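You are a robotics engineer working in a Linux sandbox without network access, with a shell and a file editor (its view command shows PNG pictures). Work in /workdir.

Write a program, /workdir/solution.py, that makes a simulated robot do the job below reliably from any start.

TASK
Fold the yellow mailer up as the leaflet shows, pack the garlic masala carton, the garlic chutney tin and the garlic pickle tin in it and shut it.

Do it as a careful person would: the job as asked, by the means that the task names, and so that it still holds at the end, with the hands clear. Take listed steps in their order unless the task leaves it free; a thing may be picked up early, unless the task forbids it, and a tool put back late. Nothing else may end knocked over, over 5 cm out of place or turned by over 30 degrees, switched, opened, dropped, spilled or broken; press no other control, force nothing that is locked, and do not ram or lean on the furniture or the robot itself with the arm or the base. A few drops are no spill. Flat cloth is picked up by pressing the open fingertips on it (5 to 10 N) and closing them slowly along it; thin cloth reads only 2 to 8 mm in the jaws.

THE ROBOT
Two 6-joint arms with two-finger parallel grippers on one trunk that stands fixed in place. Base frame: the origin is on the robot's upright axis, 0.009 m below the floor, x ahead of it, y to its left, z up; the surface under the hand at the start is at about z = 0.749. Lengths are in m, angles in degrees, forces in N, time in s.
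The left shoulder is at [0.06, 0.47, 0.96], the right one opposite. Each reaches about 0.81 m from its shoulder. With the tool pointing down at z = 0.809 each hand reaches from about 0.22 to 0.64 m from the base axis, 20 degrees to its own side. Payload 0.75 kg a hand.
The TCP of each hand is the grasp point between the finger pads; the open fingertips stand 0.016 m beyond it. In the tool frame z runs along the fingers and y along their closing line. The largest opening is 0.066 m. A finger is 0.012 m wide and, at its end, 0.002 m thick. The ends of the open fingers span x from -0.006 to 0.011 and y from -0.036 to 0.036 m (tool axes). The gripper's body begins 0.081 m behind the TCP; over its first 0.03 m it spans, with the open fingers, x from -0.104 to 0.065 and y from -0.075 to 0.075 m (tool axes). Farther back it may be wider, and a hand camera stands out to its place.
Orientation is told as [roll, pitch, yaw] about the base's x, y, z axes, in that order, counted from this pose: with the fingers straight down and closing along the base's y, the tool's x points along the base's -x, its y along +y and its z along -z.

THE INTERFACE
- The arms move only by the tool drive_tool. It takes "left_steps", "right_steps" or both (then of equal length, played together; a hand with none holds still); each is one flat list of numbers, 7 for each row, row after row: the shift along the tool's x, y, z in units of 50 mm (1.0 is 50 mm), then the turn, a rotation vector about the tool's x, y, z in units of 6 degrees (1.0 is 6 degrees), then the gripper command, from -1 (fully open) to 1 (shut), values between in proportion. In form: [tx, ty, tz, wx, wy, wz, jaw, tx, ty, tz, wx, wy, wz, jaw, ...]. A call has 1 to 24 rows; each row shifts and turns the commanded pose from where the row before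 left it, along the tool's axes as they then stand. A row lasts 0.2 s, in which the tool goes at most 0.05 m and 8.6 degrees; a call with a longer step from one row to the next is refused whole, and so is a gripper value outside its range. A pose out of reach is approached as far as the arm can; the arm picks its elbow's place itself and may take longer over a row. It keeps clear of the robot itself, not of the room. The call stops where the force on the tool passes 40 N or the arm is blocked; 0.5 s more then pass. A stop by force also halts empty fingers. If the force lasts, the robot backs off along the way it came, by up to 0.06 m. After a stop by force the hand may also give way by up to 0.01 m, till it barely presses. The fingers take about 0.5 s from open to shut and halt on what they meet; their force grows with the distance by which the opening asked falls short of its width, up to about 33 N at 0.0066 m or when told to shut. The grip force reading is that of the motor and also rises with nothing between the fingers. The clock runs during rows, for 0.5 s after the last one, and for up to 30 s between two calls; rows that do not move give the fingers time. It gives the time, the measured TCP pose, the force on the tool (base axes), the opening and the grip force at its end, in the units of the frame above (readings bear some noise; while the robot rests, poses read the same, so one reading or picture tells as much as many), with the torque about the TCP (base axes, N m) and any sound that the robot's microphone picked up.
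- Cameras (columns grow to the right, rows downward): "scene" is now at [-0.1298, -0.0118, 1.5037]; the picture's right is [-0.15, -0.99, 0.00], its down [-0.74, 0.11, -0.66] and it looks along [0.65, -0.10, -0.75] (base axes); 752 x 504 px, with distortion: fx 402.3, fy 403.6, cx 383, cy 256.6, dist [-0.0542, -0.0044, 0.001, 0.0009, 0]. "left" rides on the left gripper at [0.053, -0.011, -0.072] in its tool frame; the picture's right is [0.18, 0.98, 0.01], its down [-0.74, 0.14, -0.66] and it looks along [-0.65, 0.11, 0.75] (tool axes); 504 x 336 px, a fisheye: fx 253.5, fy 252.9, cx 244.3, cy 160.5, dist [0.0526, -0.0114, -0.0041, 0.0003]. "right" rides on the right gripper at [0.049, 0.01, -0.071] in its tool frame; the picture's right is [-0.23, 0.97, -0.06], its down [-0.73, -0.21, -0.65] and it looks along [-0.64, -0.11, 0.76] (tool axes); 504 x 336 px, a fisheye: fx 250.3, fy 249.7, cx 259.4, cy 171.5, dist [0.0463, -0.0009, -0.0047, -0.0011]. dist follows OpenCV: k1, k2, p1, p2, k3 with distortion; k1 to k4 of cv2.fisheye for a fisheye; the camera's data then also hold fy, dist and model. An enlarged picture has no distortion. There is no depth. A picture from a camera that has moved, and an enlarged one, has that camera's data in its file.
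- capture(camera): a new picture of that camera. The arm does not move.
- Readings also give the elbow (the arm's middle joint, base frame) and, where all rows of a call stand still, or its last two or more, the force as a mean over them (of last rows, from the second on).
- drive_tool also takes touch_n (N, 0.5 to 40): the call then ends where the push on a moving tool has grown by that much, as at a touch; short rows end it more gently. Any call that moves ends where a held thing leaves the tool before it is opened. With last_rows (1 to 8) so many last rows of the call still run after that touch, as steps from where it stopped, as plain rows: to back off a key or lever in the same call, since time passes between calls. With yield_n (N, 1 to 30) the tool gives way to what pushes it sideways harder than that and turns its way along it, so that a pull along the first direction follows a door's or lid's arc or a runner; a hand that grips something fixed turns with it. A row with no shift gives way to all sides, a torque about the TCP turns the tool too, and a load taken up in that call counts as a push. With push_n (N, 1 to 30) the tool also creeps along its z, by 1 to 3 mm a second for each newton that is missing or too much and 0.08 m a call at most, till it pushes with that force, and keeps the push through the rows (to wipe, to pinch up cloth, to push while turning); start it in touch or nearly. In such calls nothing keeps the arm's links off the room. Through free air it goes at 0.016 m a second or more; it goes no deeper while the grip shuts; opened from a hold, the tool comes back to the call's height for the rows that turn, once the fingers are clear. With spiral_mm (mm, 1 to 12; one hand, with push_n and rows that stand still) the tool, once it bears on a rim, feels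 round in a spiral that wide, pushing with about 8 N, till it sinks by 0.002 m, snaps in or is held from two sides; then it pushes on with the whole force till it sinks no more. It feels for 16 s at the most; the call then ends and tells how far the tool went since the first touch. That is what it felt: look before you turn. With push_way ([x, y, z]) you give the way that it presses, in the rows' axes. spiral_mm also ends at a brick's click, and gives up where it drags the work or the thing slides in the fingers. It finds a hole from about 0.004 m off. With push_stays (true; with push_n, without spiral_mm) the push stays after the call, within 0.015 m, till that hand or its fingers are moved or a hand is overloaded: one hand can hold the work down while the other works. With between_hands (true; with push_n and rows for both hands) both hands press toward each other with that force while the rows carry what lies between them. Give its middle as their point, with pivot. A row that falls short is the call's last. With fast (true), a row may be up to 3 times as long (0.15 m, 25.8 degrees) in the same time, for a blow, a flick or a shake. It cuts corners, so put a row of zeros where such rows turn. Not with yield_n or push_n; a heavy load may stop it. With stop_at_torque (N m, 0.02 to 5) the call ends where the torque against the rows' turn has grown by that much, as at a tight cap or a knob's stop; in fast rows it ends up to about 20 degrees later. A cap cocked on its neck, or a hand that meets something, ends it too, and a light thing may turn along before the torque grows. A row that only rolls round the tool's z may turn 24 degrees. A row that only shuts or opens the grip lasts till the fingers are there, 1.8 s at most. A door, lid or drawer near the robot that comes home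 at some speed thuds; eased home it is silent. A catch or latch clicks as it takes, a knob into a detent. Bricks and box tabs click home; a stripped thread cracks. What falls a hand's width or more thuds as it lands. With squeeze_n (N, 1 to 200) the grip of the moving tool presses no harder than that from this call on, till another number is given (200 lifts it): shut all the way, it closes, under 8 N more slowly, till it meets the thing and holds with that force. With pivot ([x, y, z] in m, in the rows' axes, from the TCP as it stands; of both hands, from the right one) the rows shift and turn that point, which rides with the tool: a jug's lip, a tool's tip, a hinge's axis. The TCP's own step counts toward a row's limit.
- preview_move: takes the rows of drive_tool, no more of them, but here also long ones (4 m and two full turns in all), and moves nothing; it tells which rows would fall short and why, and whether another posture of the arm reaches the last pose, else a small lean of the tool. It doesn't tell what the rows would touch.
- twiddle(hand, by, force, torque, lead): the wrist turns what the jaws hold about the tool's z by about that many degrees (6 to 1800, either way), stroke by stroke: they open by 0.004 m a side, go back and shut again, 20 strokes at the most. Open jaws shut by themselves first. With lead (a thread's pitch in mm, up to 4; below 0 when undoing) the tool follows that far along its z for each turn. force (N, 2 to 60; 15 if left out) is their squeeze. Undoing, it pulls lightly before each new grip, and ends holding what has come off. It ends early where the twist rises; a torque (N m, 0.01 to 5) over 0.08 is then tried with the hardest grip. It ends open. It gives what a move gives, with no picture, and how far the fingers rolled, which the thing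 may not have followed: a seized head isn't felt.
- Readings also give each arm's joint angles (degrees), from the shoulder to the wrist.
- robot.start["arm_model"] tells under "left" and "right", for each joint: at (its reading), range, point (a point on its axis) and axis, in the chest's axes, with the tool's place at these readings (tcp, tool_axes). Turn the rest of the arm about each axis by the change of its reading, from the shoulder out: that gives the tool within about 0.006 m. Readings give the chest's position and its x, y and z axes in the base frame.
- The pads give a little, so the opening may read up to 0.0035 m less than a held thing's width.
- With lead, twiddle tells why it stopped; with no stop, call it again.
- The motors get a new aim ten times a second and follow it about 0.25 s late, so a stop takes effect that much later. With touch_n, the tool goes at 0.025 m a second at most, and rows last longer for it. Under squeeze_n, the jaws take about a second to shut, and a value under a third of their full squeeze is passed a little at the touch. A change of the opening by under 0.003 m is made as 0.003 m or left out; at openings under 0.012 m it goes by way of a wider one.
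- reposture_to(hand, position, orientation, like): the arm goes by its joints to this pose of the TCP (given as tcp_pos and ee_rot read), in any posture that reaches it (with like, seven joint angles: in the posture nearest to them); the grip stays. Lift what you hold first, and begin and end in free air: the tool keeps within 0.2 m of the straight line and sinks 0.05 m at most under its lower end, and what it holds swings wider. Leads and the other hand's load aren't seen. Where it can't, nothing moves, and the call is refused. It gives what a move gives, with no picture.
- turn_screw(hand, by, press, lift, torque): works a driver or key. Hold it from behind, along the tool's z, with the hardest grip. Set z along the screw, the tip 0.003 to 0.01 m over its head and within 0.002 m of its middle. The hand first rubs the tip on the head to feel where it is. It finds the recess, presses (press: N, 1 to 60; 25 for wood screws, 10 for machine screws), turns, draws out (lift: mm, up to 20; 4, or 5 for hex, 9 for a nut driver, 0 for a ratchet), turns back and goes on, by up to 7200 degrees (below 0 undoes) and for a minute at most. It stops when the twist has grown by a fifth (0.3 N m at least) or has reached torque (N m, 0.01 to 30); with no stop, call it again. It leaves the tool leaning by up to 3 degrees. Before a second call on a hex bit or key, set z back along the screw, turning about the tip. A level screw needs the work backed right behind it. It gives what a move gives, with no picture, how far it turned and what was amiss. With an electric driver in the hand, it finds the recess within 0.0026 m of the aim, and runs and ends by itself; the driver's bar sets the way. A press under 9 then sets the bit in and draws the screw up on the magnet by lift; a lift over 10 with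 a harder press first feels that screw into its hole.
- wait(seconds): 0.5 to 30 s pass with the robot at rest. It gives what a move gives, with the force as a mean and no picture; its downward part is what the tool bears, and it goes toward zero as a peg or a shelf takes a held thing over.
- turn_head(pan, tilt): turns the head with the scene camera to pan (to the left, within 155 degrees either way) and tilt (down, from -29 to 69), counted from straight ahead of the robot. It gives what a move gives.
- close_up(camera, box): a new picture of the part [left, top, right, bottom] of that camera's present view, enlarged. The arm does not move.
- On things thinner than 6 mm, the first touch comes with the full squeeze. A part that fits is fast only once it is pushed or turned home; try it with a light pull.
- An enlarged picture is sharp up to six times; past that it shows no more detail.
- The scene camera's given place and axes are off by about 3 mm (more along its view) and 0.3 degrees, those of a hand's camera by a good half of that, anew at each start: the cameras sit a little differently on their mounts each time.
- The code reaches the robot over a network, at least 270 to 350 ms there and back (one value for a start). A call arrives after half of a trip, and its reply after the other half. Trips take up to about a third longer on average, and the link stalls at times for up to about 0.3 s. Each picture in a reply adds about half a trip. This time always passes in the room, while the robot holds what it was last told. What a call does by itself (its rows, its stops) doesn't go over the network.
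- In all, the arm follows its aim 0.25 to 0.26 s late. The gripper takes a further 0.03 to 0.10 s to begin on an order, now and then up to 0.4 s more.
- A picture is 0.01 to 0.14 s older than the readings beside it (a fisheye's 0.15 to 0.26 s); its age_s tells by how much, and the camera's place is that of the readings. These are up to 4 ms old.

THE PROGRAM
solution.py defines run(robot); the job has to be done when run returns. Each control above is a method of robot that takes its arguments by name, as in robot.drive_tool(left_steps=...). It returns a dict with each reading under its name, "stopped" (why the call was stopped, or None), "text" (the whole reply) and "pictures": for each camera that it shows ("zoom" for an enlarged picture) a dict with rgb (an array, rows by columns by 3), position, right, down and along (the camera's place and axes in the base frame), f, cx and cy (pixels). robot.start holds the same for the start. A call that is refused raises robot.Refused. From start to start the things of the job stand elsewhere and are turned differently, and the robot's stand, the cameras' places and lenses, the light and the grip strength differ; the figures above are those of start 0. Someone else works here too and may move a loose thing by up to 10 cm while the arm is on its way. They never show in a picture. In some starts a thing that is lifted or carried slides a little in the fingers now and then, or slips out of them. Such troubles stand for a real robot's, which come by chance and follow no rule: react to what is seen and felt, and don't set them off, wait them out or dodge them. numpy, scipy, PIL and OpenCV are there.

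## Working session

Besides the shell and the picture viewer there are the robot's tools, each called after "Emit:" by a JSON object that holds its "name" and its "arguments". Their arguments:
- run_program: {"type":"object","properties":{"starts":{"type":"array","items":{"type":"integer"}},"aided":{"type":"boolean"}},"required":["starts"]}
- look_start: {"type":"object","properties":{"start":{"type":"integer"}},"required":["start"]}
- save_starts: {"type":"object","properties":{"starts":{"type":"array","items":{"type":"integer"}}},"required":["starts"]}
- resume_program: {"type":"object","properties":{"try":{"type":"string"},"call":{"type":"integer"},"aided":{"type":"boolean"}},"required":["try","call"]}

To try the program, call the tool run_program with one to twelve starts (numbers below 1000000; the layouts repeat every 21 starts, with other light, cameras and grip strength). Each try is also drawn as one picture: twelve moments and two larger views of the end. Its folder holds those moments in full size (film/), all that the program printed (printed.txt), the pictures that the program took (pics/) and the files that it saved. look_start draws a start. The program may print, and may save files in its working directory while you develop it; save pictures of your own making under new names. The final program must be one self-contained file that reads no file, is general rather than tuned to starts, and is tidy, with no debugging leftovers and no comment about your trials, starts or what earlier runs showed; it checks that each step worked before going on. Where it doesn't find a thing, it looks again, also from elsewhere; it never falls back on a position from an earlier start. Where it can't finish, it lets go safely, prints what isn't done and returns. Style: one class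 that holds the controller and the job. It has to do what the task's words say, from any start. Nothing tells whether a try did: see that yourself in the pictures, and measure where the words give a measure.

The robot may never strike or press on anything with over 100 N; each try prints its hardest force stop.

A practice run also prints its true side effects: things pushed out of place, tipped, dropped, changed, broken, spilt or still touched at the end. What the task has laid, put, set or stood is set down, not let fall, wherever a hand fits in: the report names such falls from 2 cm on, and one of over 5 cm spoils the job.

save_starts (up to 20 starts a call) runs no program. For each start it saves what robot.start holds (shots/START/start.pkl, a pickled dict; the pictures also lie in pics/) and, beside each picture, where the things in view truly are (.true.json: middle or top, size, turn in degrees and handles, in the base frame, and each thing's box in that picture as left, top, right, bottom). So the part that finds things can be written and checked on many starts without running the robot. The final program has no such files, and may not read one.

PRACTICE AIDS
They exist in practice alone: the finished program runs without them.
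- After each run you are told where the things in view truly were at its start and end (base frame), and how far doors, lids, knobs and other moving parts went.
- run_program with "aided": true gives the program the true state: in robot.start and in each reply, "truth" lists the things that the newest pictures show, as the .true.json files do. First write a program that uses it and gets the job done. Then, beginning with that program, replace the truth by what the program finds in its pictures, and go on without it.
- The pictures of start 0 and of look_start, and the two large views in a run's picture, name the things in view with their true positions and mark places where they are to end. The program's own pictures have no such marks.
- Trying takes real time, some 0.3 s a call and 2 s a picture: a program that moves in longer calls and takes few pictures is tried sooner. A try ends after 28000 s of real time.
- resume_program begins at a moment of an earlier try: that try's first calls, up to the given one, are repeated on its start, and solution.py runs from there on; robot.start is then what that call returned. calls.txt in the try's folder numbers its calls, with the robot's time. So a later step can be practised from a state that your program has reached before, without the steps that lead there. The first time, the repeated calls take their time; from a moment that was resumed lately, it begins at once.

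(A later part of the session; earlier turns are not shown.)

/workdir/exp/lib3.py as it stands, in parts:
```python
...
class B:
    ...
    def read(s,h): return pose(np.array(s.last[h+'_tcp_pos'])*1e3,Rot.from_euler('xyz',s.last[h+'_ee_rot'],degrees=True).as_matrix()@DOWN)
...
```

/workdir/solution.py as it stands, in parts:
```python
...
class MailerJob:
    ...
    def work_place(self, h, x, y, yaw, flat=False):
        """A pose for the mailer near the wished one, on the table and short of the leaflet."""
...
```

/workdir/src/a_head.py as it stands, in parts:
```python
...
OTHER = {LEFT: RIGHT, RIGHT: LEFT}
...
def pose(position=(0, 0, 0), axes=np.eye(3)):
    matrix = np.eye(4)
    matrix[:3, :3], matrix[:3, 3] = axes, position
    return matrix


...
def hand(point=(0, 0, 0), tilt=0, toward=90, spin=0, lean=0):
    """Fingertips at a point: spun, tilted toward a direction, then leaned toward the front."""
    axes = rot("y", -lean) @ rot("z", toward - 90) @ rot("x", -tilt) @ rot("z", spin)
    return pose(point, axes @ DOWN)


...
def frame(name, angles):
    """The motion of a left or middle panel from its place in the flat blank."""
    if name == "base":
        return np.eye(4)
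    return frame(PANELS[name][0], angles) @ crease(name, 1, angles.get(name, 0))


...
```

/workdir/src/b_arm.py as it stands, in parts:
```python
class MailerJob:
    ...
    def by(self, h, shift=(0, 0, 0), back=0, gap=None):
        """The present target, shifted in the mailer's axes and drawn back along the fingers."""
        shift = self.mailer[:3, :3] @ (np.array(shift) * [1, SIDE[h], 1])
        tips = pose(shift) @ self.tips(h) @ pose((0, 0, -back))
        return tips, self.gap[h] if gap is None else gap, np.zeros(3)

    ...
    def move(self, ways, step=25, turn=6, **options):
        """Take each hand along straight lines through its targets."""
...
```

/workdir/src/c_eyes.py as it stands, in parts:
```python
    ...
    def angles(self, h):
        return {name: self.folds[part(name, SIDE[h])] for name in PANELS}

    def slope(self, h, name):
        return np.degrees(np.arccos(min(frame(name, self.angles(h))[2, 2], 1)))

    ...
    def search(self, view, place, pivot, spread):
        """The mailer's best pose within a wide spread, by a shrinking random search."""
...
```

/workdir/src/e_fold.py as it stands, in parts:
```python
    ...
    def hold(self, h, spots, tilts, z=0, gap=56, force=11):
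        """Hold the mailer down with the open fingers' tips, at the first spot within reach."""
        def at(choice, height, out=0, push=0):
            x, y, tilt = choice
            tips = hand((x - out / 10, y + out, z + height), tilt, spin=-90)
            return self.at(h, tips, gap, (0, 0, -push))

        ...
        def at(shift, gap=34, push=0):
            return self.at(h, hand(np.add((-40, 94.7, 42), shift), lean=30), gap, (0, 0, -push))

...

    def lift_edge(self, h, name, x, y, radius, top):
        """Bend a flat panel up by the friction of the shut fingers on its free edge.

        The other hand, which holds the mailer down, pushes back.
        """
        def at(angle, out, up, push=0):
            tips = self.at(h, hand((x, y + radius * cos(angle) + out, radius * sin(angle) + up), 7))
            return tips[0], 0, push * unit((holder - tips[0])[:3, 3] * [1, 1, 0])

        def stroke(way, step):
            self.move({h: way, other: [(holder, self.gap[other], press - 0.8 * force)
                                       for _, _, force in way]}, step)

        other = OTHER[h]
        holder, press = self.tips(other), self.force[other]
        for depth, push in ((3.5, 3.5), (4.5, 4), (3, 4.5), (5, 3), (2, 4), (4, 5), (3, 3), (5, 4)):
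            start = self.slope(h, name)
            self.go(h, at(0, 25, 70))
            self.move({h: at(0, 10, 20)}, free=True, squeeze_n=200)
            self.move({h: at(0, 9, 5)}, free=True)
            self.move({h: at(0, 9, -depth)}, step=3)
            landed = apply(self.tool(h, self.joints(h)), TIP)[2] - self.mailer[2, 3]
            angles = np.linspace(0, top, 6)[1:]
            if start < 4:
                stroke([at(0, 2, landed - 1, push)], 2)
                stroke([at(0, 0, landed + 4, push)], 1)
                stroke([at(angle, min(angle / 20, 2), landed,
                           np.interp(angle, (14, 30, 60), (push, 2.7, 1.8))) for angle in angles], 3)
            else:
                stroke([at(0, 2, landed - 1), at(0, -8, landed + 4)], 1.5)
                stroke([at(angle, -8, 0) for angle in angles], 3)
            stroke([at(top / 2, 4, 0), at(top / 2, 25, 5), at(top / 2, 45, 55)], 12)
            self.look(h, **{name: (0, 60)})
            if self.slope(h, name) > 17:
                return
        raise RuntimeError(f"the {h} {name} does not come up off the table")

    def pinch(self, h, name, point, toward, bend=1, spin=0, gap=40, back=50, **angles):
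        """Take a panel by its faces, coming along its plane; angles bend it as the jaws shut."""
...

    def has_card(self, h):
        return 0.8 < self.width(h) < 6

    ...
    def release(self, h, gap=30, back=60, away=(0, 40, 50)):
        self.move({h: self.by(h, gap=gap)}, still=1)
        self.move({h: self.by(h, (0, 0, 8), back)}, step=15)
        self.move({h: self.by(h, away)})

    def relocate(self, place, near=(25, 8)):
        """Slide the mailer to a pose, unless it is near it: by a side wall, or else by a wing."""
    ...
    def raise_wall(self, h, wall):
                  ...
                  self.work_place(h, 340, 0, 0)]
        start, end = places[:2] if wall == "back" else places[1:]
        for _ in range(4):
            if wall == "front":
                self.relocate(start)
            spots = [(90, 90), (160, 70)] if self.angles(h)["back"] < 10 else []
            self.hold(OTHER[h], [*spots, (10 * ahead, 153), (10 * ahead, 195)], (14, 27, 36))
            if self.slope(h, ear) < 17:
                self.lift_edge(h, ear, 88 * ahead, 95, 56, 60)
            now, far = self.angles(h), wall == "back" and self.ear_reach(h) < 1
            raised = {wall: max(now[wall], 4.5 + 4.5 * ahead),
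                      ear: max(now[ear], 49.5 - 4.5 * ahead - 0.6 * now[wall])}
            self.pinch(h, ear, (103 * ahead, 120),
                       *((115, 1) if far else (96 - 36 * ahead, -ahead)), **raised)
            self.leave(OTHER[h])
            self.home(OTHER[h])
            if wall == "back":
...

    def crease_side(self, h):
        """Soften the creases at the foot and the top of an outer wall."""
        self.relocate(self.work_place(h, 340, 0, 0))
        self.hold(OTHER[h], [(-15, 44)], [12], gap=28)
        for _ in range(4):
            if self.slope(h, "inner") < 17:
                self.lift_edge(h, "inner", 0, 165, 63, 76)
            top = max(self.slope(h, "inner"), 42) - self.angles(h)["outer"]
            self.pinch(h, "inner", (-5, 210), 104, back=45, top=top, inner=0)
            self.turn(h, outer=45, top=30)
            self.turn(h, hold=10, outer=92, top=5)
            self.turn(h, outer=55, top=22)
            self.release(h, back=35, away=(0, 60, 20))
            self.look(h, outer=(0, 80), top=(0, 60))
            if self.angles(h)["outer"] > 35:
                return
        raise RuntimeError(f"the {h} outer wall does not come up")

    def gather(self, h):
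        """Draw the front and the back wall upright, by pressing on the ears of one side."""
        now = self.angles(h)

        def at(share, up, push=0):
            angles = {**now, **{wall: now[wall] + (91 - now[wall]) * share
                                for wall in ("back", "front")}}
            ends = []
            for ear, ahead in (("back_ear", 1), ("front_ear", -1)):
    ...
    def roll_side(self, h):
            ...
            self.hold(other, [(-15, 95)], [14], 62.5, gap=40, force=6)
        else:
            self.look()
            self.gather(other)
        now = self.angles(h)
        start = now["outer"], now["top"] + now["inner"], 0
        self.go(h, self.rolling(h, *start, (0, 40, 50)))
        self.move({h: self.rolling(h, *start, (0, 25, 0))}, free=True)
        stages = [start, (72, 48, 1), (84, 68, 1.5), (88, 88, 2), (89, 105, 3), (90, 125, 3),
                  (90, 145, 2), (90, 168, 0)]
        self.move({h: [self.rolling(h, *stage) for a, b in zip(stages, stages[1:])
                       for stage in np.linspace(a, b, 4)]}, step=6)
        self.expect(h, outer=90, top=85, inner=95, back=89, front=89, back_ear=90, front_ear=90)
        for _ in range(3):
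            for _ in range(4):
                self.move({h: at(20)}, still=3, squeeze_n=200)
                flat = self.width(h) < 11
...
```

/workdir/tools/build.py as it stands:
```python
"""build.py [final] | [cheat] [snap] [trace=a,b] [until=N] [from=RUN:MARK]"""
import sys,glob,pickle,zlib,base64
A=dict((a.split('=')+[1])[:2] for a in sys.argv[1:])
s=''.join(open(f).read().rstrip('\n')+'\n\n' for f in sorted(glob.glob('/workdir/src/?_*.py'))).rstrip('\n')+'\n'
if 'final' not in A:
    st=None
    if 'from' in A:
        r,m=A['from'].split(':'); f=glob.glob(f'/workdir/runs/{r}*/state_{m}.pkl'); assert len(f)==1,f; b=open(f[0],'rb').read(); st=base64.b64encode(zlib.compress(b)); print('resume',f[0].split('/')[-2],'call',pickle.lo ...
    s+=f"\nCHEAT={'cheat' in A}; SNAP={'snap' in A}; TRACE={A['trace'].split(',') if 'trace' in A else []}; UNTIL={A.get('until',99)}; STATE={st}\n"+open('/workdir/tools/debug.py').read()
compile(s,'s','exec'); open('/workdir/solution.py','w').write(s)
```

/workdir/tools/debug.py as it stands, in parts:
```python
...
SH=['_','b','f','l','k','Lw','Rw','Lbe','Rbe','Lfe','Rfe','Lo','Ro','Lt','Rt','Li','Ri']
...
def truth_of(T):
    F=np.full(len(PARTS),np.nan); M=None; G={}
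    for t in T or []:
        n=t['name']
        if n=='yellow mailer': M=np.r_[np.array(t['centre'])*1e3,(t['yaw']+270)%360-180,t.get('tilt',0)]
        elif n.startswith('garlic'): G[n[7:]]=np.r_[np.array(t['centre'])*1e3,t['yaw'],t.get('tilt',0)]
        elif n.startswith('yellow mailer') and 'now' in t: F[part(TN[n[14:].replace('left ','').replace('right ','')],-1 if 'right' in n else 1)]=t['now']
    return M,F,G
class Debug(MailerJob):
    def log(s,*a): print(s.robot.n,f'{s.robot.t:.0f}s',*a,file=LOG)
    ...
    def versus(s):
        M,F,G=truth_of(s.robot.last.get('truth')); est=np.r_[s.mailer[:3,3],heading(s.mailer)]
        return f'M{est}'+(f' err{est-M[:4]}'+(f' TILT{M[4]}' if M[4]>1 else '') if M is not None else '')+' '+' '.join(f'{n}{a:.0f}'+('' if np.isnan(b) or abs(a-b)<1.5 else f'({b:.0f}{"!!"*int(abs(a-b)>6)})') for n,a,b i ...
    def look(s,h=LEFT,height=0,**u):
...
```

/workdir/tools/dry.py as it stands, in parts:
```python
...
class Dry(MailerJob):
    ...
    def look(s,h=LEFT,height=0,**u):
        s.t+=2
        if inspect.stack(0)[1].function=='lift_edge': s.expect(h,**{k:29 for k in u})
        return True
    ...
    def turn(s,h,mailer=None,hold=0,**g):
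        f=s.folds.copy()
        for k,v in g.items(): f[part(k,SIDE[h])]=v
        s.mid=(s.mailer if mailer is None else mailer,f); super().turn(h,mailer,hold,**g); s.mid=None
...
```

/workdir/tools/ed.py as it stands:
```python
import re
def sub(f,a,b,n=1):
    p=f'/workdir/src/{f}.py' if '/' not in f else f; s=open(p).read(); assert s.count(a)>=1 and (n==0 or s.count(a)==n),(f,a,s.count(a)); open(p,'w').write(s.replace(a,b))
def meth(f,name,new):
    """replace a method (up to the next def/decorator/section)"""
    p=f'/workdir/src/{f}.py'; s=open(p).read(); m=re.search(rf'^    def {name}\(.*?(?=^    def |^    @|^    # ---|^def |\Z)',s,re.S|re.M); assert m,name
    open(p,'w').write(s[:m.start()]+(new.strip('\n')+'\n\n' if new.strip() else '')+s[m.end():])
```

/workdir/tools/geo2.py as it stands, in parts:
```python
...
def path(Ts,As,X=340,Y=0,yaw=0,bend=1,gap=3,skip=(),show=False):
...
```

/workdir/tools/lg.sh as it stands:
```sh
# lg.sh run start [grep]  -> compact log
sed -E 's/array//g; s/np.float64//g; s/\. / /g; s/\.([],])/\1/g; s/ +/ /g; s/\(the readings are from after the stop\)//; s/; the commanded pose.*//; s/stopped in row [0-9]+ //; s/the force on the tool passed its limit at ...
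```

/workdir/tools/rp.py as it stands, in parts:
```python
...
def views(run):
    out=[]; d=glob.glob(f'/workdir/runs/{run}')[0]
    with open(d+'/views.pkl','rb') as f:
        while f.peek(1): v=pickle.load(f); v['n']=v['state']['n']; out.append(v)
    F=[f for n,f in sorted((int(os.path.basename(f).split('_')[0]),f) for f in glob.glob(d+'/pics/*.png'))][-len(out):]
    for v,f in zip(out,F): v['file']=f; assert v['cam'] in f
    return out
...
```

```bash
cd /workdir; cat > /tmp/t.py <<'E'
exec(open('/workdir/tools/rp.py').read())
for r in sorted(glob.glob('/workdir/runs/05[013]*')):
    for v in views(r.split('/')[-1]):
        if 'crease_side' in v['where'] and ('lift_edge' in v['where']) and v['truth']:
            F=truth_of(v['truth'])[1]; print(r[14:],v['n'],v['where'][12:],F[-6:])
E
python /tmp/t.py | head -40; for s in 14 5 11 4; do bash tools/lg.sh 053 $s '> crease_side:6.lift_edge.*stroke' | cut -d' ' -f1,4- | sed 's/crease_side:6.lift_edge//'; done;  for s in 0 3 8; do bash tools/lg.sh 051 $s '> crease_side:6.lift_edge:1[345]' | cut -d' ' -f1,4- | sed 's/crease_side:6.lift_edge//' | tr '\n' ' '; echo; done
```

```text
050_start0 283 7.lift_edge:19.look:11 [ 0.   nan  0.9 26.8  nan  7.2]
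050_start0 338 7.lift_edge:19.look:11 [ nan 89.5  8.1 88.3 27.9 91.1]
050_start0 348 7.lift_edge:19.look:11 [ nan 89.5  8.  88.3 28.7 91.1]
050_start0 358 7.lift_edge:19.look:11 [ nan 89.5  8.  88.3 29.3 91.1]
050_start0 368 7.lift_edge:19.look:11 [ nan 89.5  8.  88.3 29.7 91.1]
050_start0 378 7.lift_edge:19.look:11 [ nan 89.5  8.  88.3 29.8 91.1]
050_start0 388 7.lift_edge:19.look:11 [ nan 89.5  8.  88.3 29.9 91.1]
050_start3 279 7.lift_edge:19.look:11 [nan 0.  0.3 1.  0.4 nan]
050_start3 289 7.lift_edge:19.look:11 [nan 0.  0.3 1.  0.4 nan]
050_start3 299 7.lift_edge:19.look:11 [-0.  -0.   0.2  nan  0.4  nan]
050_start3 309 7.lift_edge:19.look:11 [ 0.  -0.   0.2  nan  0.3  nan]
050_start3 319 7.lift_edge:19.look:11 [ 0.  -0.   0.2  nan  0.3  nan]
050_start3 329 7.lift_edge:19.look:11 [0.  0.  0.1 nan 0.2 nan]
051_start0 301 6.lift_edge:19.look:11 [ 0.   nan  1.3 28.2  nan  1.2]
051_start0 357 6.lift_edge:19.look:11 [ nan 89.6 26.9 80.6  5.  98.7]
051_start3 296 6.lift_edge:19.look:11 [ nan  0.  24.3  1.2  7.   nan]
051_start3 352 6.lift_edge:19.look:11 [89.6  nan 80.6 27.  98.7  5.1]
051_start8 296 6.lift_edge:19.look:11 [ nan  0.  25.6  1.3  7.   nan]
051_start8 352 6.lift_edge:19.look:11 [89.6  nan 81.2 27.2 98.   1.1]
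053_start11 297 6.lift_edge:32.look:11 [ nan  0.   5.2  1.3 30.8  nan]
053_start14 297 6.lift_edge:32.look:11 [ nan  0.   8.7  1.2 26.8 -0.1]
053_start4 279 6.lift_edge:32.look:11 [ nan  0.  21.8  1.1 12.   nan]
053_start4 335 6.lift_edge:32.look:11 [89.5  nan 90.1  8.6 89.2 27.9]
053_start5 259 6.lift_edge:32.look:11 [ 0.   nan  1.1  7.3 -0.1 28.9]
292 :24.stroke:1 l w0.0 off[1.8 -0.1 0.8] r w27.5 off[0.8 0.5 -1.4] 
293 :25.stroke:1 l w0.0 off[1.1 1.7 -1.9] r w27.5 off[0.5 0.2 -1.4] 
295 :26.stroke:1 l w0.0 off[1.4 -2.4 1.3] r w27.9 off[0.7 0.3 -1.4] 
296 :31.stroke:1 l w0.0 off[-1 -0.4 -2 ] r w27.5 off[0.6 0.3 -1.3] 
254 :24.stroke:1 r w0.0 off[-0.4 0.6 0.9] l w28.1 off[-0.5 0.1 -2 ] 
255 :25.stroke:1 r w0.0 off[-0.5 -1.1 -1.5] l w28.1 off[-0.5 0.1 -2 ] 
257 :26.stroke:1 r w0.0 off[-0.4 3.1 0.5] l w28.1 off[-0.5 0 -1.9] 
258 :31.stroke:1 r w0.0 off[1 1.2 -0.7] l w28.1 off[-0.5 0.1 -1.9] 
292 :24.stroke:1 l w0.0 off[1.8 0.5 0.7] r w27.9 off[1.6 1.7 -1 ] 
293 :25.stroke:1 l w0.0 off[1.6 2.5 -4.2] r w27.9 off[1.5 1.7 -1 ] 
295 :26.stroke:1 l w0.0 off[2.1 -2.6 -0.5] r w27.7 off[1.4 1.6 -1 ] 
296 :31.stroke:1 l w0.0 off[-1.1 0.1 -2.2] r w27.5 off[1.3 1.6 -0.9] 
274 :24.stroke:1 l w0.0 off[1.6 3.2 1.1] r w27.7 off[0.7 1.1 -0.6] 
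275 :25.stroke:1 l w0.0 off[0.5 0.5 -1.3] r w28.1 off[0.6 1 -0.7] 
277 :26.stroke:1 l w0.0 off[1 -2.5 1.7] r w27.7 off[0.6 1 -0.7] 
278 :31.stroke:1 l w0.0 off[-0.1 0.9 -2.4] r w27.7 off[0.6 1.1 -0.6] 
330 :24.stroke:1 r w0.0 off[0.4 -0.5 0.9] l w28.1 off[-0.4 -0.3 -1.4] 
331 :25.stroke:1 r w0.0 off[0.4 -2.3 -1.8] l w27.7 off[-0.3 -0.3 -1.4] 
333 :26.stroke:1 r w0.0 off[0.5 3.2 1.3] l w27.7 off[-0.3 -0.4 -1.4] 
334 :31.stroke:1 r w0.0 off[0.9 -0.1 0.1] l w27.7 off[-0.3 -0.3 -1.5] 
296 :13 r w0.0 off[0.9 0.6 1.6]  297 :14 r w0.0 off[0.6 1 -0.2]  299 :15 r w0.0 off[0.6 1.7 2.7]  352 :13 l w0.0 off[0.7 2.7 1.2]  353 :14 l w0.0 off[0.4 -0.2 -1.4]  355 :15 l w0.0 off[0 -1 2.4]  
291 :13 l w0.0 off[0.7 5.5 1.2]  292 :14 l w0.0 off[-0.5 -1.9 -1.5]  294 :15 l w0.0 off[0.4 -0.4 1 ]  347 :13 r w0.0 off[0.5 -5.3 1.4]  348 :14 r w0.0 off[0.8 1.3 -1.9]  350 :15 r w0.0 off[1.5 1.6 1.2]  
291 :13 l w0.0 off[1.9 1.3 1.6]  292 :14 l w0.0 off[3.3 -0.9 -2.6]  294 :15 l w0.0 off[3.7 -2.2 2.7]  347 :13 r w0.0 off[1.9 1.1 1.4]  348 :14 r w0.0 off[2.7 2.2 -1.3]  350 :15 r w0.0 off[2.2 2.1 1.8]  
```

```bash
cd /workdir && W=230 bash tools/lg.sh 053 4 'roll_side|crease_side:1[0-9]' | awk '$1>340' | grep -vE 'hold|leave' | sed -E 's/M\[[^]]*\]//'; for r in 038 039 041 042 045; do echo == $r; grep -E '#' runs/${r}*/printed.txt | cut -c1-150 | tail -11; done
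```

```text
349 805s look crease_side:13 True met0.84  err[5.2 -3.3 0.4 0.6] b88 f89 Lbe91(90) Rbe85 Lfe89 Rfe86 Lo89 Ro48 Lt88(90) Rt25(7!!) Li90 Ri0(18!!)
350 808s > roll_side:6 l w28.1 off[-1.9 -0.9 -1.1] 
357 821s > roll_side:14.go:14 r w61.6 off[-1 -0.7 -0.4] 
358 823s > roll_side:15 r w61.6 off[-0.6 -0.2 0 ] 
360 !! roll_side:18 (right hand): the held thing left the tool
361 836s > roll_side:18 r w20.3 off[-1 2.6 3.8] 
362 838s > roll_side:23 r w8.2 off[1.5 2.9 3.4] 
363 839s > roll_side:25 r w8.2 off[0.7 2.2 9.6] 
364 841s > roll_side:28 r w8.2 off[0.5 -0.1 3.3] 
365 843s > roll_side:29 r w26.1 off[0.6 -0.9 3.5] 
366 844s > roll_side:30 r w26.1 off[1.1 1.2 3.7] 
367 846s > roll_side:31 r w0.0 off[0.4 1.3 5 ] 
368 !! roll_side:32 None click, click 
368 850s > roll_side:32 r w0.0 off[0.9 1.2 3.8] 
369 854s > roll_side:33 r w0.0 off[0.6 0 -0 ] 
374 861s look roll_side:38 True met0.77  err[5.5 -2.3 0.4 -0 ] b89 f90 Lbe92 Rbe91 Lfe89 Rfe88 Lo89 Ro89 Lt87(90) Rt93(95) Li90 Ri94(85!!)
== 038
(50.0, 32.1, 0) #248 l[-2 2 -2] w39.5 r[0 -2 0] w56.2 M[0 0 0] y0 Rbe78
(75, 40, 1) #250 l[-2 2 -2] w39.5 r[-2 0 -2] w56.2 M[0 0 0] y0 Rbe82 Rfe84 Ri2 Ro69 Rt52
(88, 60, 2) #252 l[-2 2 -2] w39.5 r[-2 1 -3] w56.2 M[0 0 0] y0 Rbe87 Rfe88 Ri4 Ro83 Rt66
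(90, 80, 2.5) #254 l[-2 2 -2] w39.5 r[-2 0 -1] w56.4 M[0 0 0] y0 Rbe98 Rfe91 Ri27 Ro89 Rt59
(90, 100, 3) #256 l[-2 2 -2] w39.5 r[-2 0 0] w56.4 M[0 0 0] y0 Rbe102 Rfe100 Ri61 Ro92 Rt44
free #257 l[3 -2 1] w39.8 r[-2 1 -2] w56.2 M[0 0 0] y0 Lfe76 Rbe98 Rfe95 Rt46
(90, 125, 4) #259 l[3 -2 1] w39.8 r[-2 -1 1] w45.8 M[0 -2 0] y0 Rbe94 Rfe92 Ri89 Rt39
(90, 150, 3) #261 l[3 -2 1] w39.8 r[-1 -5 10] w35.6 M[1 -1 0] y0 Ri105 Rt33
(90, 170, 0) #263 l[3 -2 1] w39.8 r[-1 -8 15] w30.2 M[1 -1 0] y0 b77 Rbe89 Rfe89 Ri110 Ro89
shut #265 l[3 -2 1] w39.8 r[0 -9 17] w25.7 M[1 0 0] y1 Rt37
open #267 l[3 -2 1] w39.8 r[0 -9 17] w28.3 M[1 -1 0] y1 b79 Ri100 Rt47
== 039
eased #268 r[1 1 -2] w40.3 M[2 -2 0] y1 Ri84 Rt52
34,40 #269 r[0 0 -1] w40.3 M[2 -1 0] y1 Ri87 Rt55
28,38 #270 r[0 0 -1] w37.4 M[2 -2 0] y1 Ri92
24,32 #271 r[1 0 0] w33.3 M[2 -3 0] y1 Ri99 Rt52
20,26 #272 r[0 0 0] w26.5 M[2 -2 0] y2 Ri107
17,20 #273 r[0 0 0] w20.8 M[4 -2 0] y1 b81 Ri111 Rt55
15,14 #274 r[0 0 0] w13.8 M[4 -1 0] y0 f82 Ri118
shut #276 r[2 -2 3] w8.3 M[6 0 1] y0 Rt60
open #277 r[2 -1 3] w36.4 M[5 -8 0] y1 Ri98 Rt58
up #279 l[2 -2 1] w39.8 r[2 -2 4] w35.6 M[-85 -97 61] y5 t78 b78 Rbe82 Rfe83 Ri68 Ro63 Rt43
== 041
[72 48 1] #260 l[0 -1 1] w41.6 r[-2 -1 -2] w61.9 M[0 0 0] y0 Rbe85 Rfe85 Ri1 Ro71 Rt51
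[84. 68. 2.] #262 l[0 -1 1] w41.6 r[-2 1 -2] w61.9 M[0 -1 0] y0 Rbe88 Rfe88 Ri4 Ro83 Rt68
[88 88 2] #264 l[0 -1 1] w41.1 r[-1 2 -3] w58.0 M[0 -1 0] y0 Rbe91 Rfe94 Ri17 Ro88 Rt77
[89 105 3] #266 l[0 -1 1] w41.1 r[-1 2 -3] w58.0 M[0 -1 0] y0 Rbe94 Rfe97 Ri43 Ro91 Rt71
[90 125 3] #268 l[0 -1 1] w41.1 r[-3 1 -3] w51.5 M[0 -1 0] y0 Rbe89 Rfe90 Ri61 Ro88
[90 145 2] #270 l[0 -1 1] w41.1 r[-2 -1 -1] w39.8 M[0 -1 0] y0 Ri76
[90 155 1] #272 l[0 -1 1] w41.1 r[-2 -2 -1] w30.7 M[0 -1 0] y0 Ri85
[90 163 0] #274 l[0 -1 1] w41.1 r[-2 -2 -2] w25.2 M[0 -1 0] y0 f82 Ri92
[90 171 0] #276 l[0 -1 1] w41.1 r[-2 -2 -2] w19.0 M[0 -1 0] y0 Ri99
shut #278 l[0 -1 1] w40.8 r[-1 -1 -1] w8.3 M[0 0 0] y0 Ri111
open #280 l[0 -1 1] w40.8 r[-1 0 -1] w26.5 M[0 0 0] y0 Ri105 Rt67
== 042
[72 48 1] #260 l[1 -3 5] w37.7 r[-2 -1 -1] w61.9 M[0 0 0] y0 Rbe87 Rfe87 Ri2 Ro70 Rt52
[84. 68. 2.] #262 l[1 -3 5] w37.7 r[-2 1 -2] w61.9 M[0 0 0] y0 Ri4 Ro82 Rt69
[88 88 2] #264 l[1 -3 5] w37.7 r[-2 2 -2] w58.0 M[0 0 0] y0 Rbe89 Rfe89 Ri7 Ro89 Rt84
[89 105 3] #266 l[1 -3 5] w37.7 r[-2 2 -2] w58.0 M[0 0 0] y0 Ri11 Rt99
[90 125 3] #268 l[1 -3 5] w37.7 r[-2 0 -2] w52.3 M[0 0 0] y0 Ri28
[90 145 2] #270 l[1 -4 5] w37.7 r[-2 -2 -1] w39.8 M[0 0 0] y0 Ri45
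[90 155 1] #272 l[1 -4 5] w37.7 r[-2 -3 -1] w30.7 M[0 0 0] y0 Ri55
[90 163 0] #274 l[1 -4 5] w37.7 r[-1 -4 -1] w26.8 M[0 0 0] y0 Ri61
[90 171 0] #276 l[1 -4 5] w37.7 r[-1 -5 1] w22.1 M[0 0 0] y0 Ri77 Rt88
shut #278 l[1 -4 5] w37.7 r[-1 -2 3] w8.3 M[1 0 0] y0 Ri109 Rt71
open #280 l[1 -4 5] w37.7 r[0 -2 3] w26.3 M[1 0 0] y0
== 045
shut #275 r[1 -1 3] w8.1 M[4 0 3] y0 t1 b82 f82 Ri121 Rt59
down10 #276 r[1 -2 11] w8.1 M[5 0 0] y0
down18 #277 r[1 -2 13] w8.1 M[5 0 0] y0 Ri118 Rt61
wig #278 r[1 -4 11] w8.1 M[5 0 2] y0 t1
wig #279 r[1 1 10] w8.1 M[5 0 0] y0
wig #280 r[1 -5 10] w8.1 M[5 0 2] y0 t1
open #283 r[1 -3 8] w24.2 M[4 -5 0] y1 Ri100
```

```bash
cd /workdir && for s in 14 5 11 4; do echo == $s; bash tools/lg.sh 053 $s '(> raise_wall:13.lift_edge:(20|2[456].stroke|2[89].stroke|30.stroke)|look raise_wall:13)' | sed -E 's/^[0-9]+ [0-9]+s > raise_wall:13.lift_edge:([0-9]+)(.stroke:1)? [lr] w0.0 off(\[[^]]*\]).*/\1\3/; s/.*look.*err\[[^]]*\](.*)/=>\1#/' | tr '\n' ' ' | tr '#' '\n'; done
```

```text
== 14
20[-0.5 -0.8 2.1] 24[-0.5 6 1.1] 25[0.4 1.1 -1.7] 26[0.3 -2.4 0 ] => 
 20[-0.8 -1 3 ] 24[-0.6 5.9 1 ] 25[0.5 2.4 -2.4] 26[1.3 1.9 0.2] => Lbe26
 20[-2.2 0.6 2 ] 24[2.1 0.7 2.6] 25[1.9 -1 -1.2] 26[0.4 8.1 -1.5] => b85 Lbe3 Rbe-8
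 20[0.9 1.2 3.3] 24[1.2 0.3 1.2] 25[0.8 -1.5 -2.2] 26[-1.6 9.7 -0.3] => b85 Lbe3 Rbe-8 Rfe10
 20[-0.9 0.7 1.7] 29[3.2 -10.8 -0.9] 30[3.2 -6.1 -0.3] => b85 Lbe3 Rbe-8 Rfe29
 == 5
20[0.4 -0.2 2 ] 24[-0.5 0.5 1.4] 25[-0.5 -1.2 -1.7] 26[-0.5 3.3 3.2] => Rbe28
 20[-0.8 -0.7 2.1] 24[8.5 -0.6 4.9] 25[5.6 -19.2 2.7] 26[3.8 -8 2.2] => b83 Rbe4
 20[0.7 -0.4 2.9] 24[2.7 -0.5 1.7] 25[2.2 1 0.4] 26[2 -4 2.1] => b83 Rbe4 Lfe28(30)
 == 11
20[-0 -4 2.3] 24[-0.2 -0.4 1.3] 25[-0.4 1.5 -3.4] 26[0 1.7 -0.4] => Lbe26
 20[0.6 0.1 2.7] 24[1 0.9 1.6] 25[0.3 -0.8 -2 ] 26[-1.7 8.3 -2 ] => b83 Lbe3 Rfe6
 20[1.1 0.3 3.7] 29[4.6 -10.5 -0.4] 30[4.4 -4.3 0.5] => b83 Lbe3 Rfe31
 == 4
20[1.7 -1.6 1.5] 24[1.6 4.8 1 ] 25[0.5 1.2 -2.4] 26[0.6 0.3 1.3] => Lbe26
 20[-3 1.1 2.9] 24[-0.1 0 2.4] 25[-0 -1.8 -1.9] 26[0.1 7.5 -0.4] => b84 Lbe3 Rbe-8
 20[-1.5 -0.1 3.7] 24[-1 -0.1 1.6] 25[-0.9 -2.2 -1.9] 26[-0.7 8.5 0.5] => b84 Lbe3 Rbe-8 Rfe12(11)
 20[-1.9 -0.3 2.4] 29[-0.5 -11.9 -1.4] 30[0.4 -3.6 -0.6] => b84 Lbe3 Rbe-7 Rfe30(34)
 
```

```bash
cd /workdir; cat > /tmp/e.py <<'E'
import sys; sys.path.insert(0,'tools')
from ed import *
sub('e_fold','def lift_edge(self, h, name, x, y, radius, top):','def lift_edge(self, h, name, x, y, radius, top, force):')
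sub('e_fold','press - 0.8 * force)\n                                       for _, _, force in way]','press - 0.8 * push)\n                                       for _, _, push in way]')
sub('e_fold','for depth, push in ((3.5, 3.5), (4.5, 4), (3, 4.5), (5, 3), (2, 4), (4, 5), (3, 3), (5, 4)):\n            start = self.slope(h, name)',
 'for depth, more in ((4, 0), (4.5, 0.5), (3.5, 1), (5, -0.5), (2.5, 0.5), (6, 1.5), (4, 0)):\n            start, push = self.slope(h, name), force + more')
sub('e_fold','''                stroke([at(angle, min(angle / 20, 2), landed,
                           np.interp(angle, (14, 30, 60), (push, 2.7, 1.8))) for angle in angles], 3)''',
'''                stroke([at(angle, min(angle / 20, 2), landed, np.interp(angle, (36, 60), (push, 2)))
                        for angle in angles], 3)''')
sub('e_fold','88 * ahead, 95, 56, 60)','88 * ahead, 95, 56, 57, 4)')
sub('e_fold','{name: (0, 60)})','{name: (0, 76)})')
meth('e_fold','crease_side','''
    def crease_side(self, h):
        """Soften the creases at the foot and the top of an outer wall.

        The jaws reach over the inner wall's own crease, lest it give way instead of the top one.
        """
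        self.relocate(self.work_place(h, 340, 0, 0))
        self.hold(OTHER[h], [(-15, 44)], [12], gap=28)
        for _ in range(4):
            if self.slope(h, "inner") < 17:
                self.lift_edge(h, "inner", 0, 165, 63, 76, 3.5)
            top = max(self.slope(h, "inner"), 42) - self.angles(h)["outer"]
            self.pinch(h, "inner", (-5, 210), 104, back=45, top=top, inner=0)
            self.turn(h, outer=55, top=25)
            self.turn(h, outer=27)
            self.regrip(h, "top", (-5, 164.5), 100)
            self.turn(h, hold=5, outer=16, top=80)
            self.turn(h, outer=45, top=35)
            self.turn(h, hold=10, outer=92, top=8)
            self.turn(h, outer=55, top=22)
            self.release(h, gap=20, back=80, away=(0, 60, 20))
            self.look(h, outer=(0, 80), top=(0, 60))
            if self.angles(h)["outer"] > 38:
                return
        raise RuntimeError(f"the {h} outer wall does not come up")
''')
sub('e_fold','''    def has_card(self, h):''','''    def regrip(self, h, name, point, toward):
        """Slide the jaws along the card that they hold, and pinch it at another point."""
        if self.has_card(h):
            self.pinched[h] = name, hand((*point, 0), 90, toward)
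            held = frame(name, self.angles(h)) @ self.pinched[h][1]
            self.move({h: self.by(h, gap=16)}, still=1)
            self.move({h: self.at(h, held @ pose((0, 0, -10)), 16)}, step=10, free=True)
            self.move({h: self.at(h, held, 8)}, step=4, still=1)
            self.move({h: self.at(h, held)}, still=2)

    def has_card(self, h):''')
E
python /tmp/e.py; export OMP_NUM_THREADS=1; python tools/dry.py "[3,14]" card | tr '|' '\n' | grep -E 'crease' ; python tools/build.py cheat snap trace=crease_side,roll_side from=053_start5:5 until=9
```

```text
 crease_side.turn l d405-lwing -1,hands 5,l d405-llid -1,l d405-lflap -1,l rail-llid 2,r d405-rwing 0,r d405-llid 1,r d405-lflap 0 
 crease_side.hold l rail-llid 2,l rail-lwing 3 
 crease_side.lift_edge.stroke l rail-llid 2 
 crease_side.turn l sing 12,l d405-lwing -1,hands 5,l d405-llid -1,l d405-lflap -1,l rail-llid 2,r sing 12,r d405-rwing 0,r d405-llid 1,r d405-lflap 0 
 crease_side.hold l rail-llid 2,l rail-lwing 3 
 crease_side.lift_edge.stroke l rail-llid 2 
resume 053_start5 call 243
```

```bash
cd /workdir && cat > /tmp/e.py <<'E'
import sys; sys.path.insert(0,'tools')
from ed import *
sub('e_fold','''            self.turn(h, outer=55, top=25)
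            self.turn(h, outer=27)
            self.regrip(h, "top", (-5, 164.5), 100)
            self.turn(h, hold=5, outer=16, top=80)
            self.turn(h, outer=45, top=35)
            self.turn(h, hold=10, outer=92, top=8)
            self.turn(h, outer=55, top=22)
            self.release(h, gap=20, back=80, away=(0, 60, 20))
            self.look(h, outer=(0, 80), top=(0, 60))
            if self.angles(h)["outer"] > 38:''','''            self.turn(h, outer=45, top=30)
            self.turn(h, hold=3, outer=92, top=5)
            self.turn(h, outer=48, top=25)
            self.regrip(h, "top", (-10, 164.5), 110)
            self.turn(h, hold=8, outer=28, top=74)
            self.turn(h, outer=34, top=46)
            self.release(h, gap=22, back=75, away=(0, 60, 10))
            self.look(h, outer=(0, 80), inner=(-20, 40))
            if self.angles(h)["outer"] > 20:''')
sub('e_fold','(72, 48, 1), (84, 68, 1.5)','(70, 56, 1), (84, 70, 1.5)')
E
python /tmp/e.py; export OMP_NUM_THREADS=1; python tools/dry.py "[3,14]" card | tr '|' '\n' | grep -E 'crease|roll_side' ; python tools/build.py cheat snap trace=regrip,turn,roll_side:18,roll_side:2,roll_side:3 from=053_start5:5 until=9
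```

```text
 crease_side.turn l d405-lflap -1,hands 14,l rail-llid 2,r d405-lflap -1 
 roll_side.gather r rail-llid 3,r rail-lflap 3,r rail-rwing 0 
 roll_side l rail-linner 1,l d405-lwing -1,hands 17,l d405-llid -1,l d405-lflap -1,l rail-llid 2,r rail-rinner 1,r d405-llid -1,r d405-rwing -1,r d405-lflap -1 
 roll_side.leave l d405-lflap 0,hands 24,r rail-rwing 3,r d405-lflap 0,l rail-lwing 3 
 crease_side.hold l rail-llid 2,l rail-lwing 3 
 crease_side.lift_edge.stroke l rail-llid 2 
 roll_side.hold l rail-lwing 3 
 crease_side.turn l sing 12,l d405-lflap -1,hands 14,l rail-llid 2,r sing 12,r d405-lflap -1 
 roll_side.gather r rail-llid 3,r rail-lflap 3,r rail-rwing 0 
 roll_side l rail-linner 1,l d405-lwing -1,hands 17,l d405-llid -1,l d405-lflap -1,l rail-llid 2,r rail-rinner 1,r d405-llid -1,r d405-rwing -1,r d405-lflap -1 
 roll_side.leave l d405-lflap 0,hands 24,r rail-rwing 3,r d405-lflap 0,l rail-lwing 3 
 crease_side.hold l rail-llid 2,l rail-lwing 3 
 crease_side.lift_edge.stroke l rail-llid 2 
 roll_side.hold l rail-lwing 3 
resume 053_start5 call 243
```

Emit:
{"name": "resume_program", "arguments": {"try": "053_start5", "call": 243, "aided": true}}

```text
start 5: the program ran to its end; ended at 981 s after 222 calls; force stops 1, the hardest at 48 N; side effects: none; picture: runs/054_start5/film.png
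truly, at the start (base frame, m): yellow mailer middle [0.316, -0.103, 0.733], turned -108.0 degrees; garlic masala carton middle [0.422, -0.447, 0.741], turned -122.0 degrees; yellow mailer inside top [0.32, -0.105, 0.734], turned -108.0 degrees; garlic chutney tin middle [0.625, 0.207, 0.742], turned -135.0 degrees; garlic pickle tin middle [0.241, -0.396, 0.743], turned 140.0 degrees; yellow mailer left front ear middle [0.267, 0.041, 0.733], turned to -0.0 degrees (shut 90.0, open 0.0); yellow mailer left outer wall middle [0.356, 0.02, 0.733], turned to 0.0 degrees (shut 90.0, open 0.0); yellow mailer front wall middle [0.228, -0.075, 0.733], turned to 0.0 degrees (shut 90.0, open 0.0); yellow mailer left wall top middle [0.367, 0.053, 0.733], turned to 0.0 degrees (shut 90.0, open 0.0); yellow mailer left inner wall middle [0.378, 0.086, 0.733], turned to 0.0 degrees (shut 90.0, open 0.0); yellow mailer left back ear middle [0.441, -0.015, 0.733], turned to 0.0 degrees (shut 90.0, open 0.0); yellow mailer back wall middle [0.405, -0.132, 0.733], turned to -0.0 degrees (shut 90.0, open 0.0); yellow mailer right front ear middle [0.192, -0.192, 0.733], turned to -0.0 degrees (shut 90.0, open 0.0); yellow mailer right outer wall middle [0.277, -0.227, 0.733], turned to 0.0 degrees (shut 90.0, open 0.0); yellow mailer left lid wing middle [0.527, -0.055, 0.733], turned to 0.0 degrees (shut 90.0, open 0.0); yellow mailer right back ear middle [0.366, -0.248, 0.733], turned to 0.0 degrees (shut 90.0, open 0.0)
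truly, at the end (base frame, m): yellow mailer middle [0.341, 0.047, 0.733], turned -90.0 degrees; garlic masala carton middle [0.422, -0.447, 0.741], turned -122.0 degrees; yellow mailer inside top [0.345, 0.047, 0.734], turned -90.0 degrees; garlic chutney tin middle [0.619, 0.289, 0.742], turned -135.0 degrees; garlic pickle tin middle [0.241, -0.396, 0.743], turned 140.0 degrees; yellow mailer left lid wing middle [0.404, 0.158, 0.857], turned to -1.4 degrees (shut 90.0, open 0.0); yellow mailer right lid wing middle [0.406, -0.063, 0.857], turned to -1.3 degrees (shut 90.0, open 0.0); yellow mailer left wall top middle [0.34, 0.142, 0.796], turned to 93.9 degrees (shut 90.0, open 0.0); yellow mailer right wall top middle [0.342, -0.048, 0.796], turned to 89.8 degrees (shut 90.0, open 0.0); yellow mailer left outer wall middle [0.34, 0.145, 0.765], turned to 89.6 degrees (shut 90.0, open 0.0); yellow mailer left back ear middle [0.375, 0.142, 0.763], turned to 89.5 degrees (shut 90.0, open 0.0); yellow mailer left inner wall middle [0.34, 0.138, 0.764], turned to 85.4 degrees (shut 90.0, open 0.0); yellow mailer left front ear middle [0.306, 0.142, 0.764], turned to 89.5 degrees (shut 90.0, open 0.0); yellow mailer right outer wall middle [0.342, -0.052, 0.765], turned to 89.6 degrees (shut 90.0, open 0.0); yellow mailer right front ear middle [0.307, -0.048, 0.764], turned to 89.5 degrees (shut 90.0, open 0.0); yellow mailer right back ear middle [0.376, -0.048, 0.763], turned to 89.5 degrees (shut 90.0, open 0.0)
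truly, parts that move: yellow mailer left front ear turns from 90 (shut) to 0 (open) degrees: -0 at the start, -23.1 to 135.2 on the way, 89.5 at the end; yellow mailer left outer wall turns from 90 (shut) to 0 (open) degrees: 0 at the start, -0.9 to 90.4 on the way, 89.6 at the end; yellow mailer front wall turns from 90 (shut) to 0 (open) degrees: 0 at the start, 0 to 143 on the way, 89.2 at the end; yellow mailer left wall top turns from 90 (shut) to 0 (open) degrees: 0 at the start, -0.6 to 94 on the way, 93.9 at the end; yellow mailer left inner wall turns from 90 (shut) to 0 (open) degrees: 0 at the start, -0.1 to 105.8 on the way, 85.4 at the end; yellow mailer left back ear turns from 90 (shut) to 0 (open) degrees: 0 at the start, -1.6 to 134.1 on the way, 89.5 at the end; yellow mailer back wall turns from 90 (shut) to 0 (open) degrees: -0 at the start, -0 to 142.9 on the way, 89.4 at the end; yellow mailer right front ear turns from 90 (shut) to 0 (open) degrees: -0 at the start, -14.2 to 135.5 on the way, 89.5 at the end
Stopped: the left inner wall's tabs do not click home. Not done: 9.
```

```bash
cd /workdir && cat > tools/tr.py <<'E'
"""tr.py run regex folds : true angles at snaps"""
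exec(open('/workdir/tools/rp.py').read())
run,pat,names=sys.argv[1:4]; L={}
for l in open(glob.glob(f'/workdir/runs/{run}')[0]+'/log.txt'):
    w=l.split()
    if w and w[0].isdigit():
        if '!!'==w[1]: L[int(w[0])+.5]='!! '+' '.join(w[3:])[:60]
        elif '>'==w[2]: L[int(w[0])]=re.sub(r'\s+',' ',' '.join(w[4:]).split(' M[')[0]).replace('[ ','[')
M0=None; last=0
for v in views(run):
    if v['cam']=='zoom' and re.search(pat,v['where']):
        M,F,G=truth_of(v['truth']); M0=M if M0 is None else M0
        print(v['n'],v['where'].split(':',1)[1][:18],L.get(v['n'],''),'M',(M-M0)[[0,1,3,4]].round().astype(int) if M is not None else '',*[f'{n}{a:.0f}' for n,a in zip(SH,F) if re.fullmatch(names,n) and abs(a)>2],*[x for k,x in L.items() if k%1 and last<k<v['n']])
    last=v['n']
E
python tools/tr.py 054_start5 'regrip:8|turn|roll_side:(18|23|25|29|32|38)' 'b|f|[LR][oti]' | sed -E 's/ +/ /g; s/Ro(89|90) Rt(89|90) Ri(89|90)//' | head -60
```

```text
267 12.turn:13 r w1.9 off[-1.8 -4.7 -4. ] M [0 0 0 0] b78 f86 Ro39 Rt11 Ri26
269 13.turn:13 r w2.2 off[-0.7 -1.5 2. ] M [1 0 0 0] b77 f82 Ro86 Rt5 Ri9
272 14.turn:13 r w1.9 off[-0.7 -1.9 -0.4] M [1 0 0 0] b77 f82 Ro45 Rt8 Ri21
280 15.regrip:8 r w2.6 off[-0.1 -1.1 -0.2] M [1 0 0 0] b77 f82 Ro46 Rt13 Ri18
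282 16.turn:13 r w2.6 off[-0.9 0.8 0.8] M [1 0 0 0] b77 f82 Ro26 Rt60 Ri19
285 17.turn:13 r w2.2 off[-0.8 0.1 -0.2] M [1 0 0 0] b77 f82 Ro32 Rt36 Ri14
301 18 r w24.1 off[-1. 6. 5.6] M [0 3 0 0] f86 Ro90 Rt98 Ri62
303 23 r w18.9 off[-0.8 6.8 4.6] M [0 3 0 1] f86 Ro89 Rt85 Ri81
305 25 r w15.9 off[-0.5 5.1 11.5] M [0 3 0 0] f86 Ro90 Rt75 Ri95
307 23 r w8.1 off[-1. 1.4 2.9] M [0 3 0 0] f86 Ro90 Rt72 Ri108
309 25 r w8.5 off[-0.6 1.4 10.7] M [0 3 0 0] f86 Ro90 Rt75 Ri105
313 29 r w26.3 off[-1.3 0.1 4.2] M [0 3 0 0] f87 Ro90 Rt78 Ri101
319 32 r w0.0 off[0.1 -0.3 3.4] M [0 3 0 0] Ro90 Rt92 Ri89 !! None click, click
330 38.look:11 M [11 1 1 0] Ro90 Rt92 Ri88
357 12.turn:13 l w2.2 off[6.3 5.7 6.8] M [14 -3 0 5] b88 f84 Lo28 Ro90 Lt11 Rt90 Li35 Ri89 !! None None clock: 793.0
359 13.turn:13 l w1.9 off[3.3 -2.3 10.6] M [13 -2 1 3] b88 f87 Lo90 Ro90 Rt90 Li6 Ri89
362 14.turn:13 l w1.9 off[3. -8.9 11.1] M [12 -1 1 1] b88 f88 Lo57 Ro90 Rt90 Li13 Ri89
370 15.regrip:8 l w2.2 off[3.4 -3.6 5.7] M [12 -2 1 0] f88 Lo53 Ro90 Lt4 Rt90 Li18 Ri89
372 16.turn:13 l w2.6 off[3.5 -1.4 5.5] M [12 -2 1 0] f88 Lo31 Ro90 Lt46 Rt90 Li28 Ri89
375 17.turn:13 l w2.2 off[3.5 -0.7 4.2] M [12 -2 1 0] f88 Lo36 Ro90 Lt27 Rt90 Li19 Ri89
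393 18 l w20.0 off[3.6 -3.1 6.9] M [11 -6 1 0] Lo89 Ro90 Lt89 Rt90 Li75 Ri89 !! stopped in row 23 (left hand): the held thing left the tool;
395 23 l w17.4 off[2.3 -4.6 3.8] M [11 -5 1 0] Lo89 Ro90 Lt82 Rt90 Li86 Ri89
397 25 l w17.0 off[2.4 -4.6 11.4] M [11 -5 1 0] Lo89 Ro90 Lt81 Rt90 Li88 Ri89
399 23 l w15.9 off[1.5 -2.9 4.1] M [10 -3 1 0] Lo89 Ro90 Lt78 Rt90 Li92 Ri89
401 25 l w16.3 off[2. -3.3 10.2] M [10 -3 1 0] Lo90 Ro90 Lt75 Rt90 Li95 Ri89
403 23 l w8.1 off[0.2 1.5 1.1] M [ 8 -3 1 0] Lo90 Ro90 Lt74 Rt90 Li106 Ri89
405 25 l w8.5 off[0.6 1.1 7.7] M [ 9 -3 1 0] Lo90 Ro90 Lt80 Rt90 Li100 Ri89
409 29 l w25.5 off[6.6 -3.6 21.6] M [12 -3 0 0] Lo90 Ro90 Lt78 Rt90 Li101 Ri90
415 32 l w0.0 off[-6.4 2.2 3.5] M [12 -3 0 0] Lo90 Ro90 Lt78 Rt90 Li101 Ri90
421 23 l w0.0 off[-2.3 -1.7 -6.9] M [15 19 -1 0] f89 Lo90 Ro90 Lt94 Rt90 Li85 Ri90
423 25 l w0.0 off[-1.4 -2.5 0.4] M [15 20 -1 0] f89 Lo90 Ro90 Lt94 Rt90 Li85 Ri90
427 29 l w25.9 off[-4.7 1.9 -6.4] M [12 39 0 0] f89 Lo90 Ro90 Lt94 Rt90 Li85 Ri90
433 32 l w0.0 off[-17.7 15.1 -28.8] M [11 40 0 0] f89 Lo90 Ro90 Lt94 Rt90 Li85 Ri90
439 23 l w0.0 off[-0.5 0.5 -4.6] M [11 40 0 0] f89 Lo90 Ro90 Lt94 Rt90 Li85 Ri90
441 25 l w0.0 off[-4.3 7. -9.5] M [ 9 41 1 0] f89 Lo90 Ro90 Lt94 Rt90 Li85 Ri90
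445 29 l w25.9 off[-1.7 6.6 -5.4] M [ 7 46 0 0] f89 Lo90 Ro90 Lt94 Rt90 Li85 Ri90
451 32 l w0.0 off[-17.7 13.6 -26.4] M [ 7 46 -1 0] f89 Lo90 Ro90 Lt94 Rt90 Li85 Ri90
```

```bash
cd /workdir && grep '!!' runs/054_start5/log.txt | grep -v ' > \| look ' | cut -c1-260; W=110 bash tools/lg.sh 054 5 | awk '($1>404 && $1<420) || ($1>335 && $1<358)' | sed -E 's/ M\[.*//'; sed -n 1,3p runs/054_start5/calls.txt | cut -c1-300; grep -n -i 'reach\|held thing' runs/054_start5/calls.txt | cut -c1-600 | head
```

```text
318   !! roll_side:32 None click, click 
355   !! crease_side:12.turn:13 None None clock: 793.0
391   !! roll_side:18 stopped in row 23 (left hand): the held thing left the tool; the commanded pose is now the measured one None clock: 866.6
418   !! roll_side:39 stopped in row 14 (left hand): the force on the tool passed its limit at 48 N (the readings are from after the stop); the commanded pose is now the measured one None clock: 906.1
337 751s look crease_side:6.hold:15 True met0.82
348 777s look crease_side:9.lift_edge:32 True met0.82
354 791s pinch left inner True 1.9
355 !! crease_side:12.turn:13 None None clock: 793.0
357 795s > crease_side:12.turn:13 l w2.2 off[6.3 5.7 6.8]
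405 883s > roll_side:25 l w8.5 off[0.6 1.1 7.7]
407 886s > roll_side:28 l w8.9 off[5.3 1.5 14.7]
409 888s > roll_side:29 l w25.5 off[6.6 -3.6 21.6]
411 890s > roll_side:30 l w25.5 off[7.2 -3.7 22.5]
413 893s > roll_side:31 l w0.0 off[6.4 -4.8 22.8]
415 898s > roll_side:32 l w0.0 off[-6.4 2.2 3.5]
417 902s > roll_side:33 l w0.0 off[2 -5.8 17.5]
418 !! roll_side:39 (left hand):  48 N 
419 906s > roll_side:39 l w26.3 off[0 0 0]
1 3.8 s drive_tool
2 5.3 s turn_head
3 5.6 s capture
```

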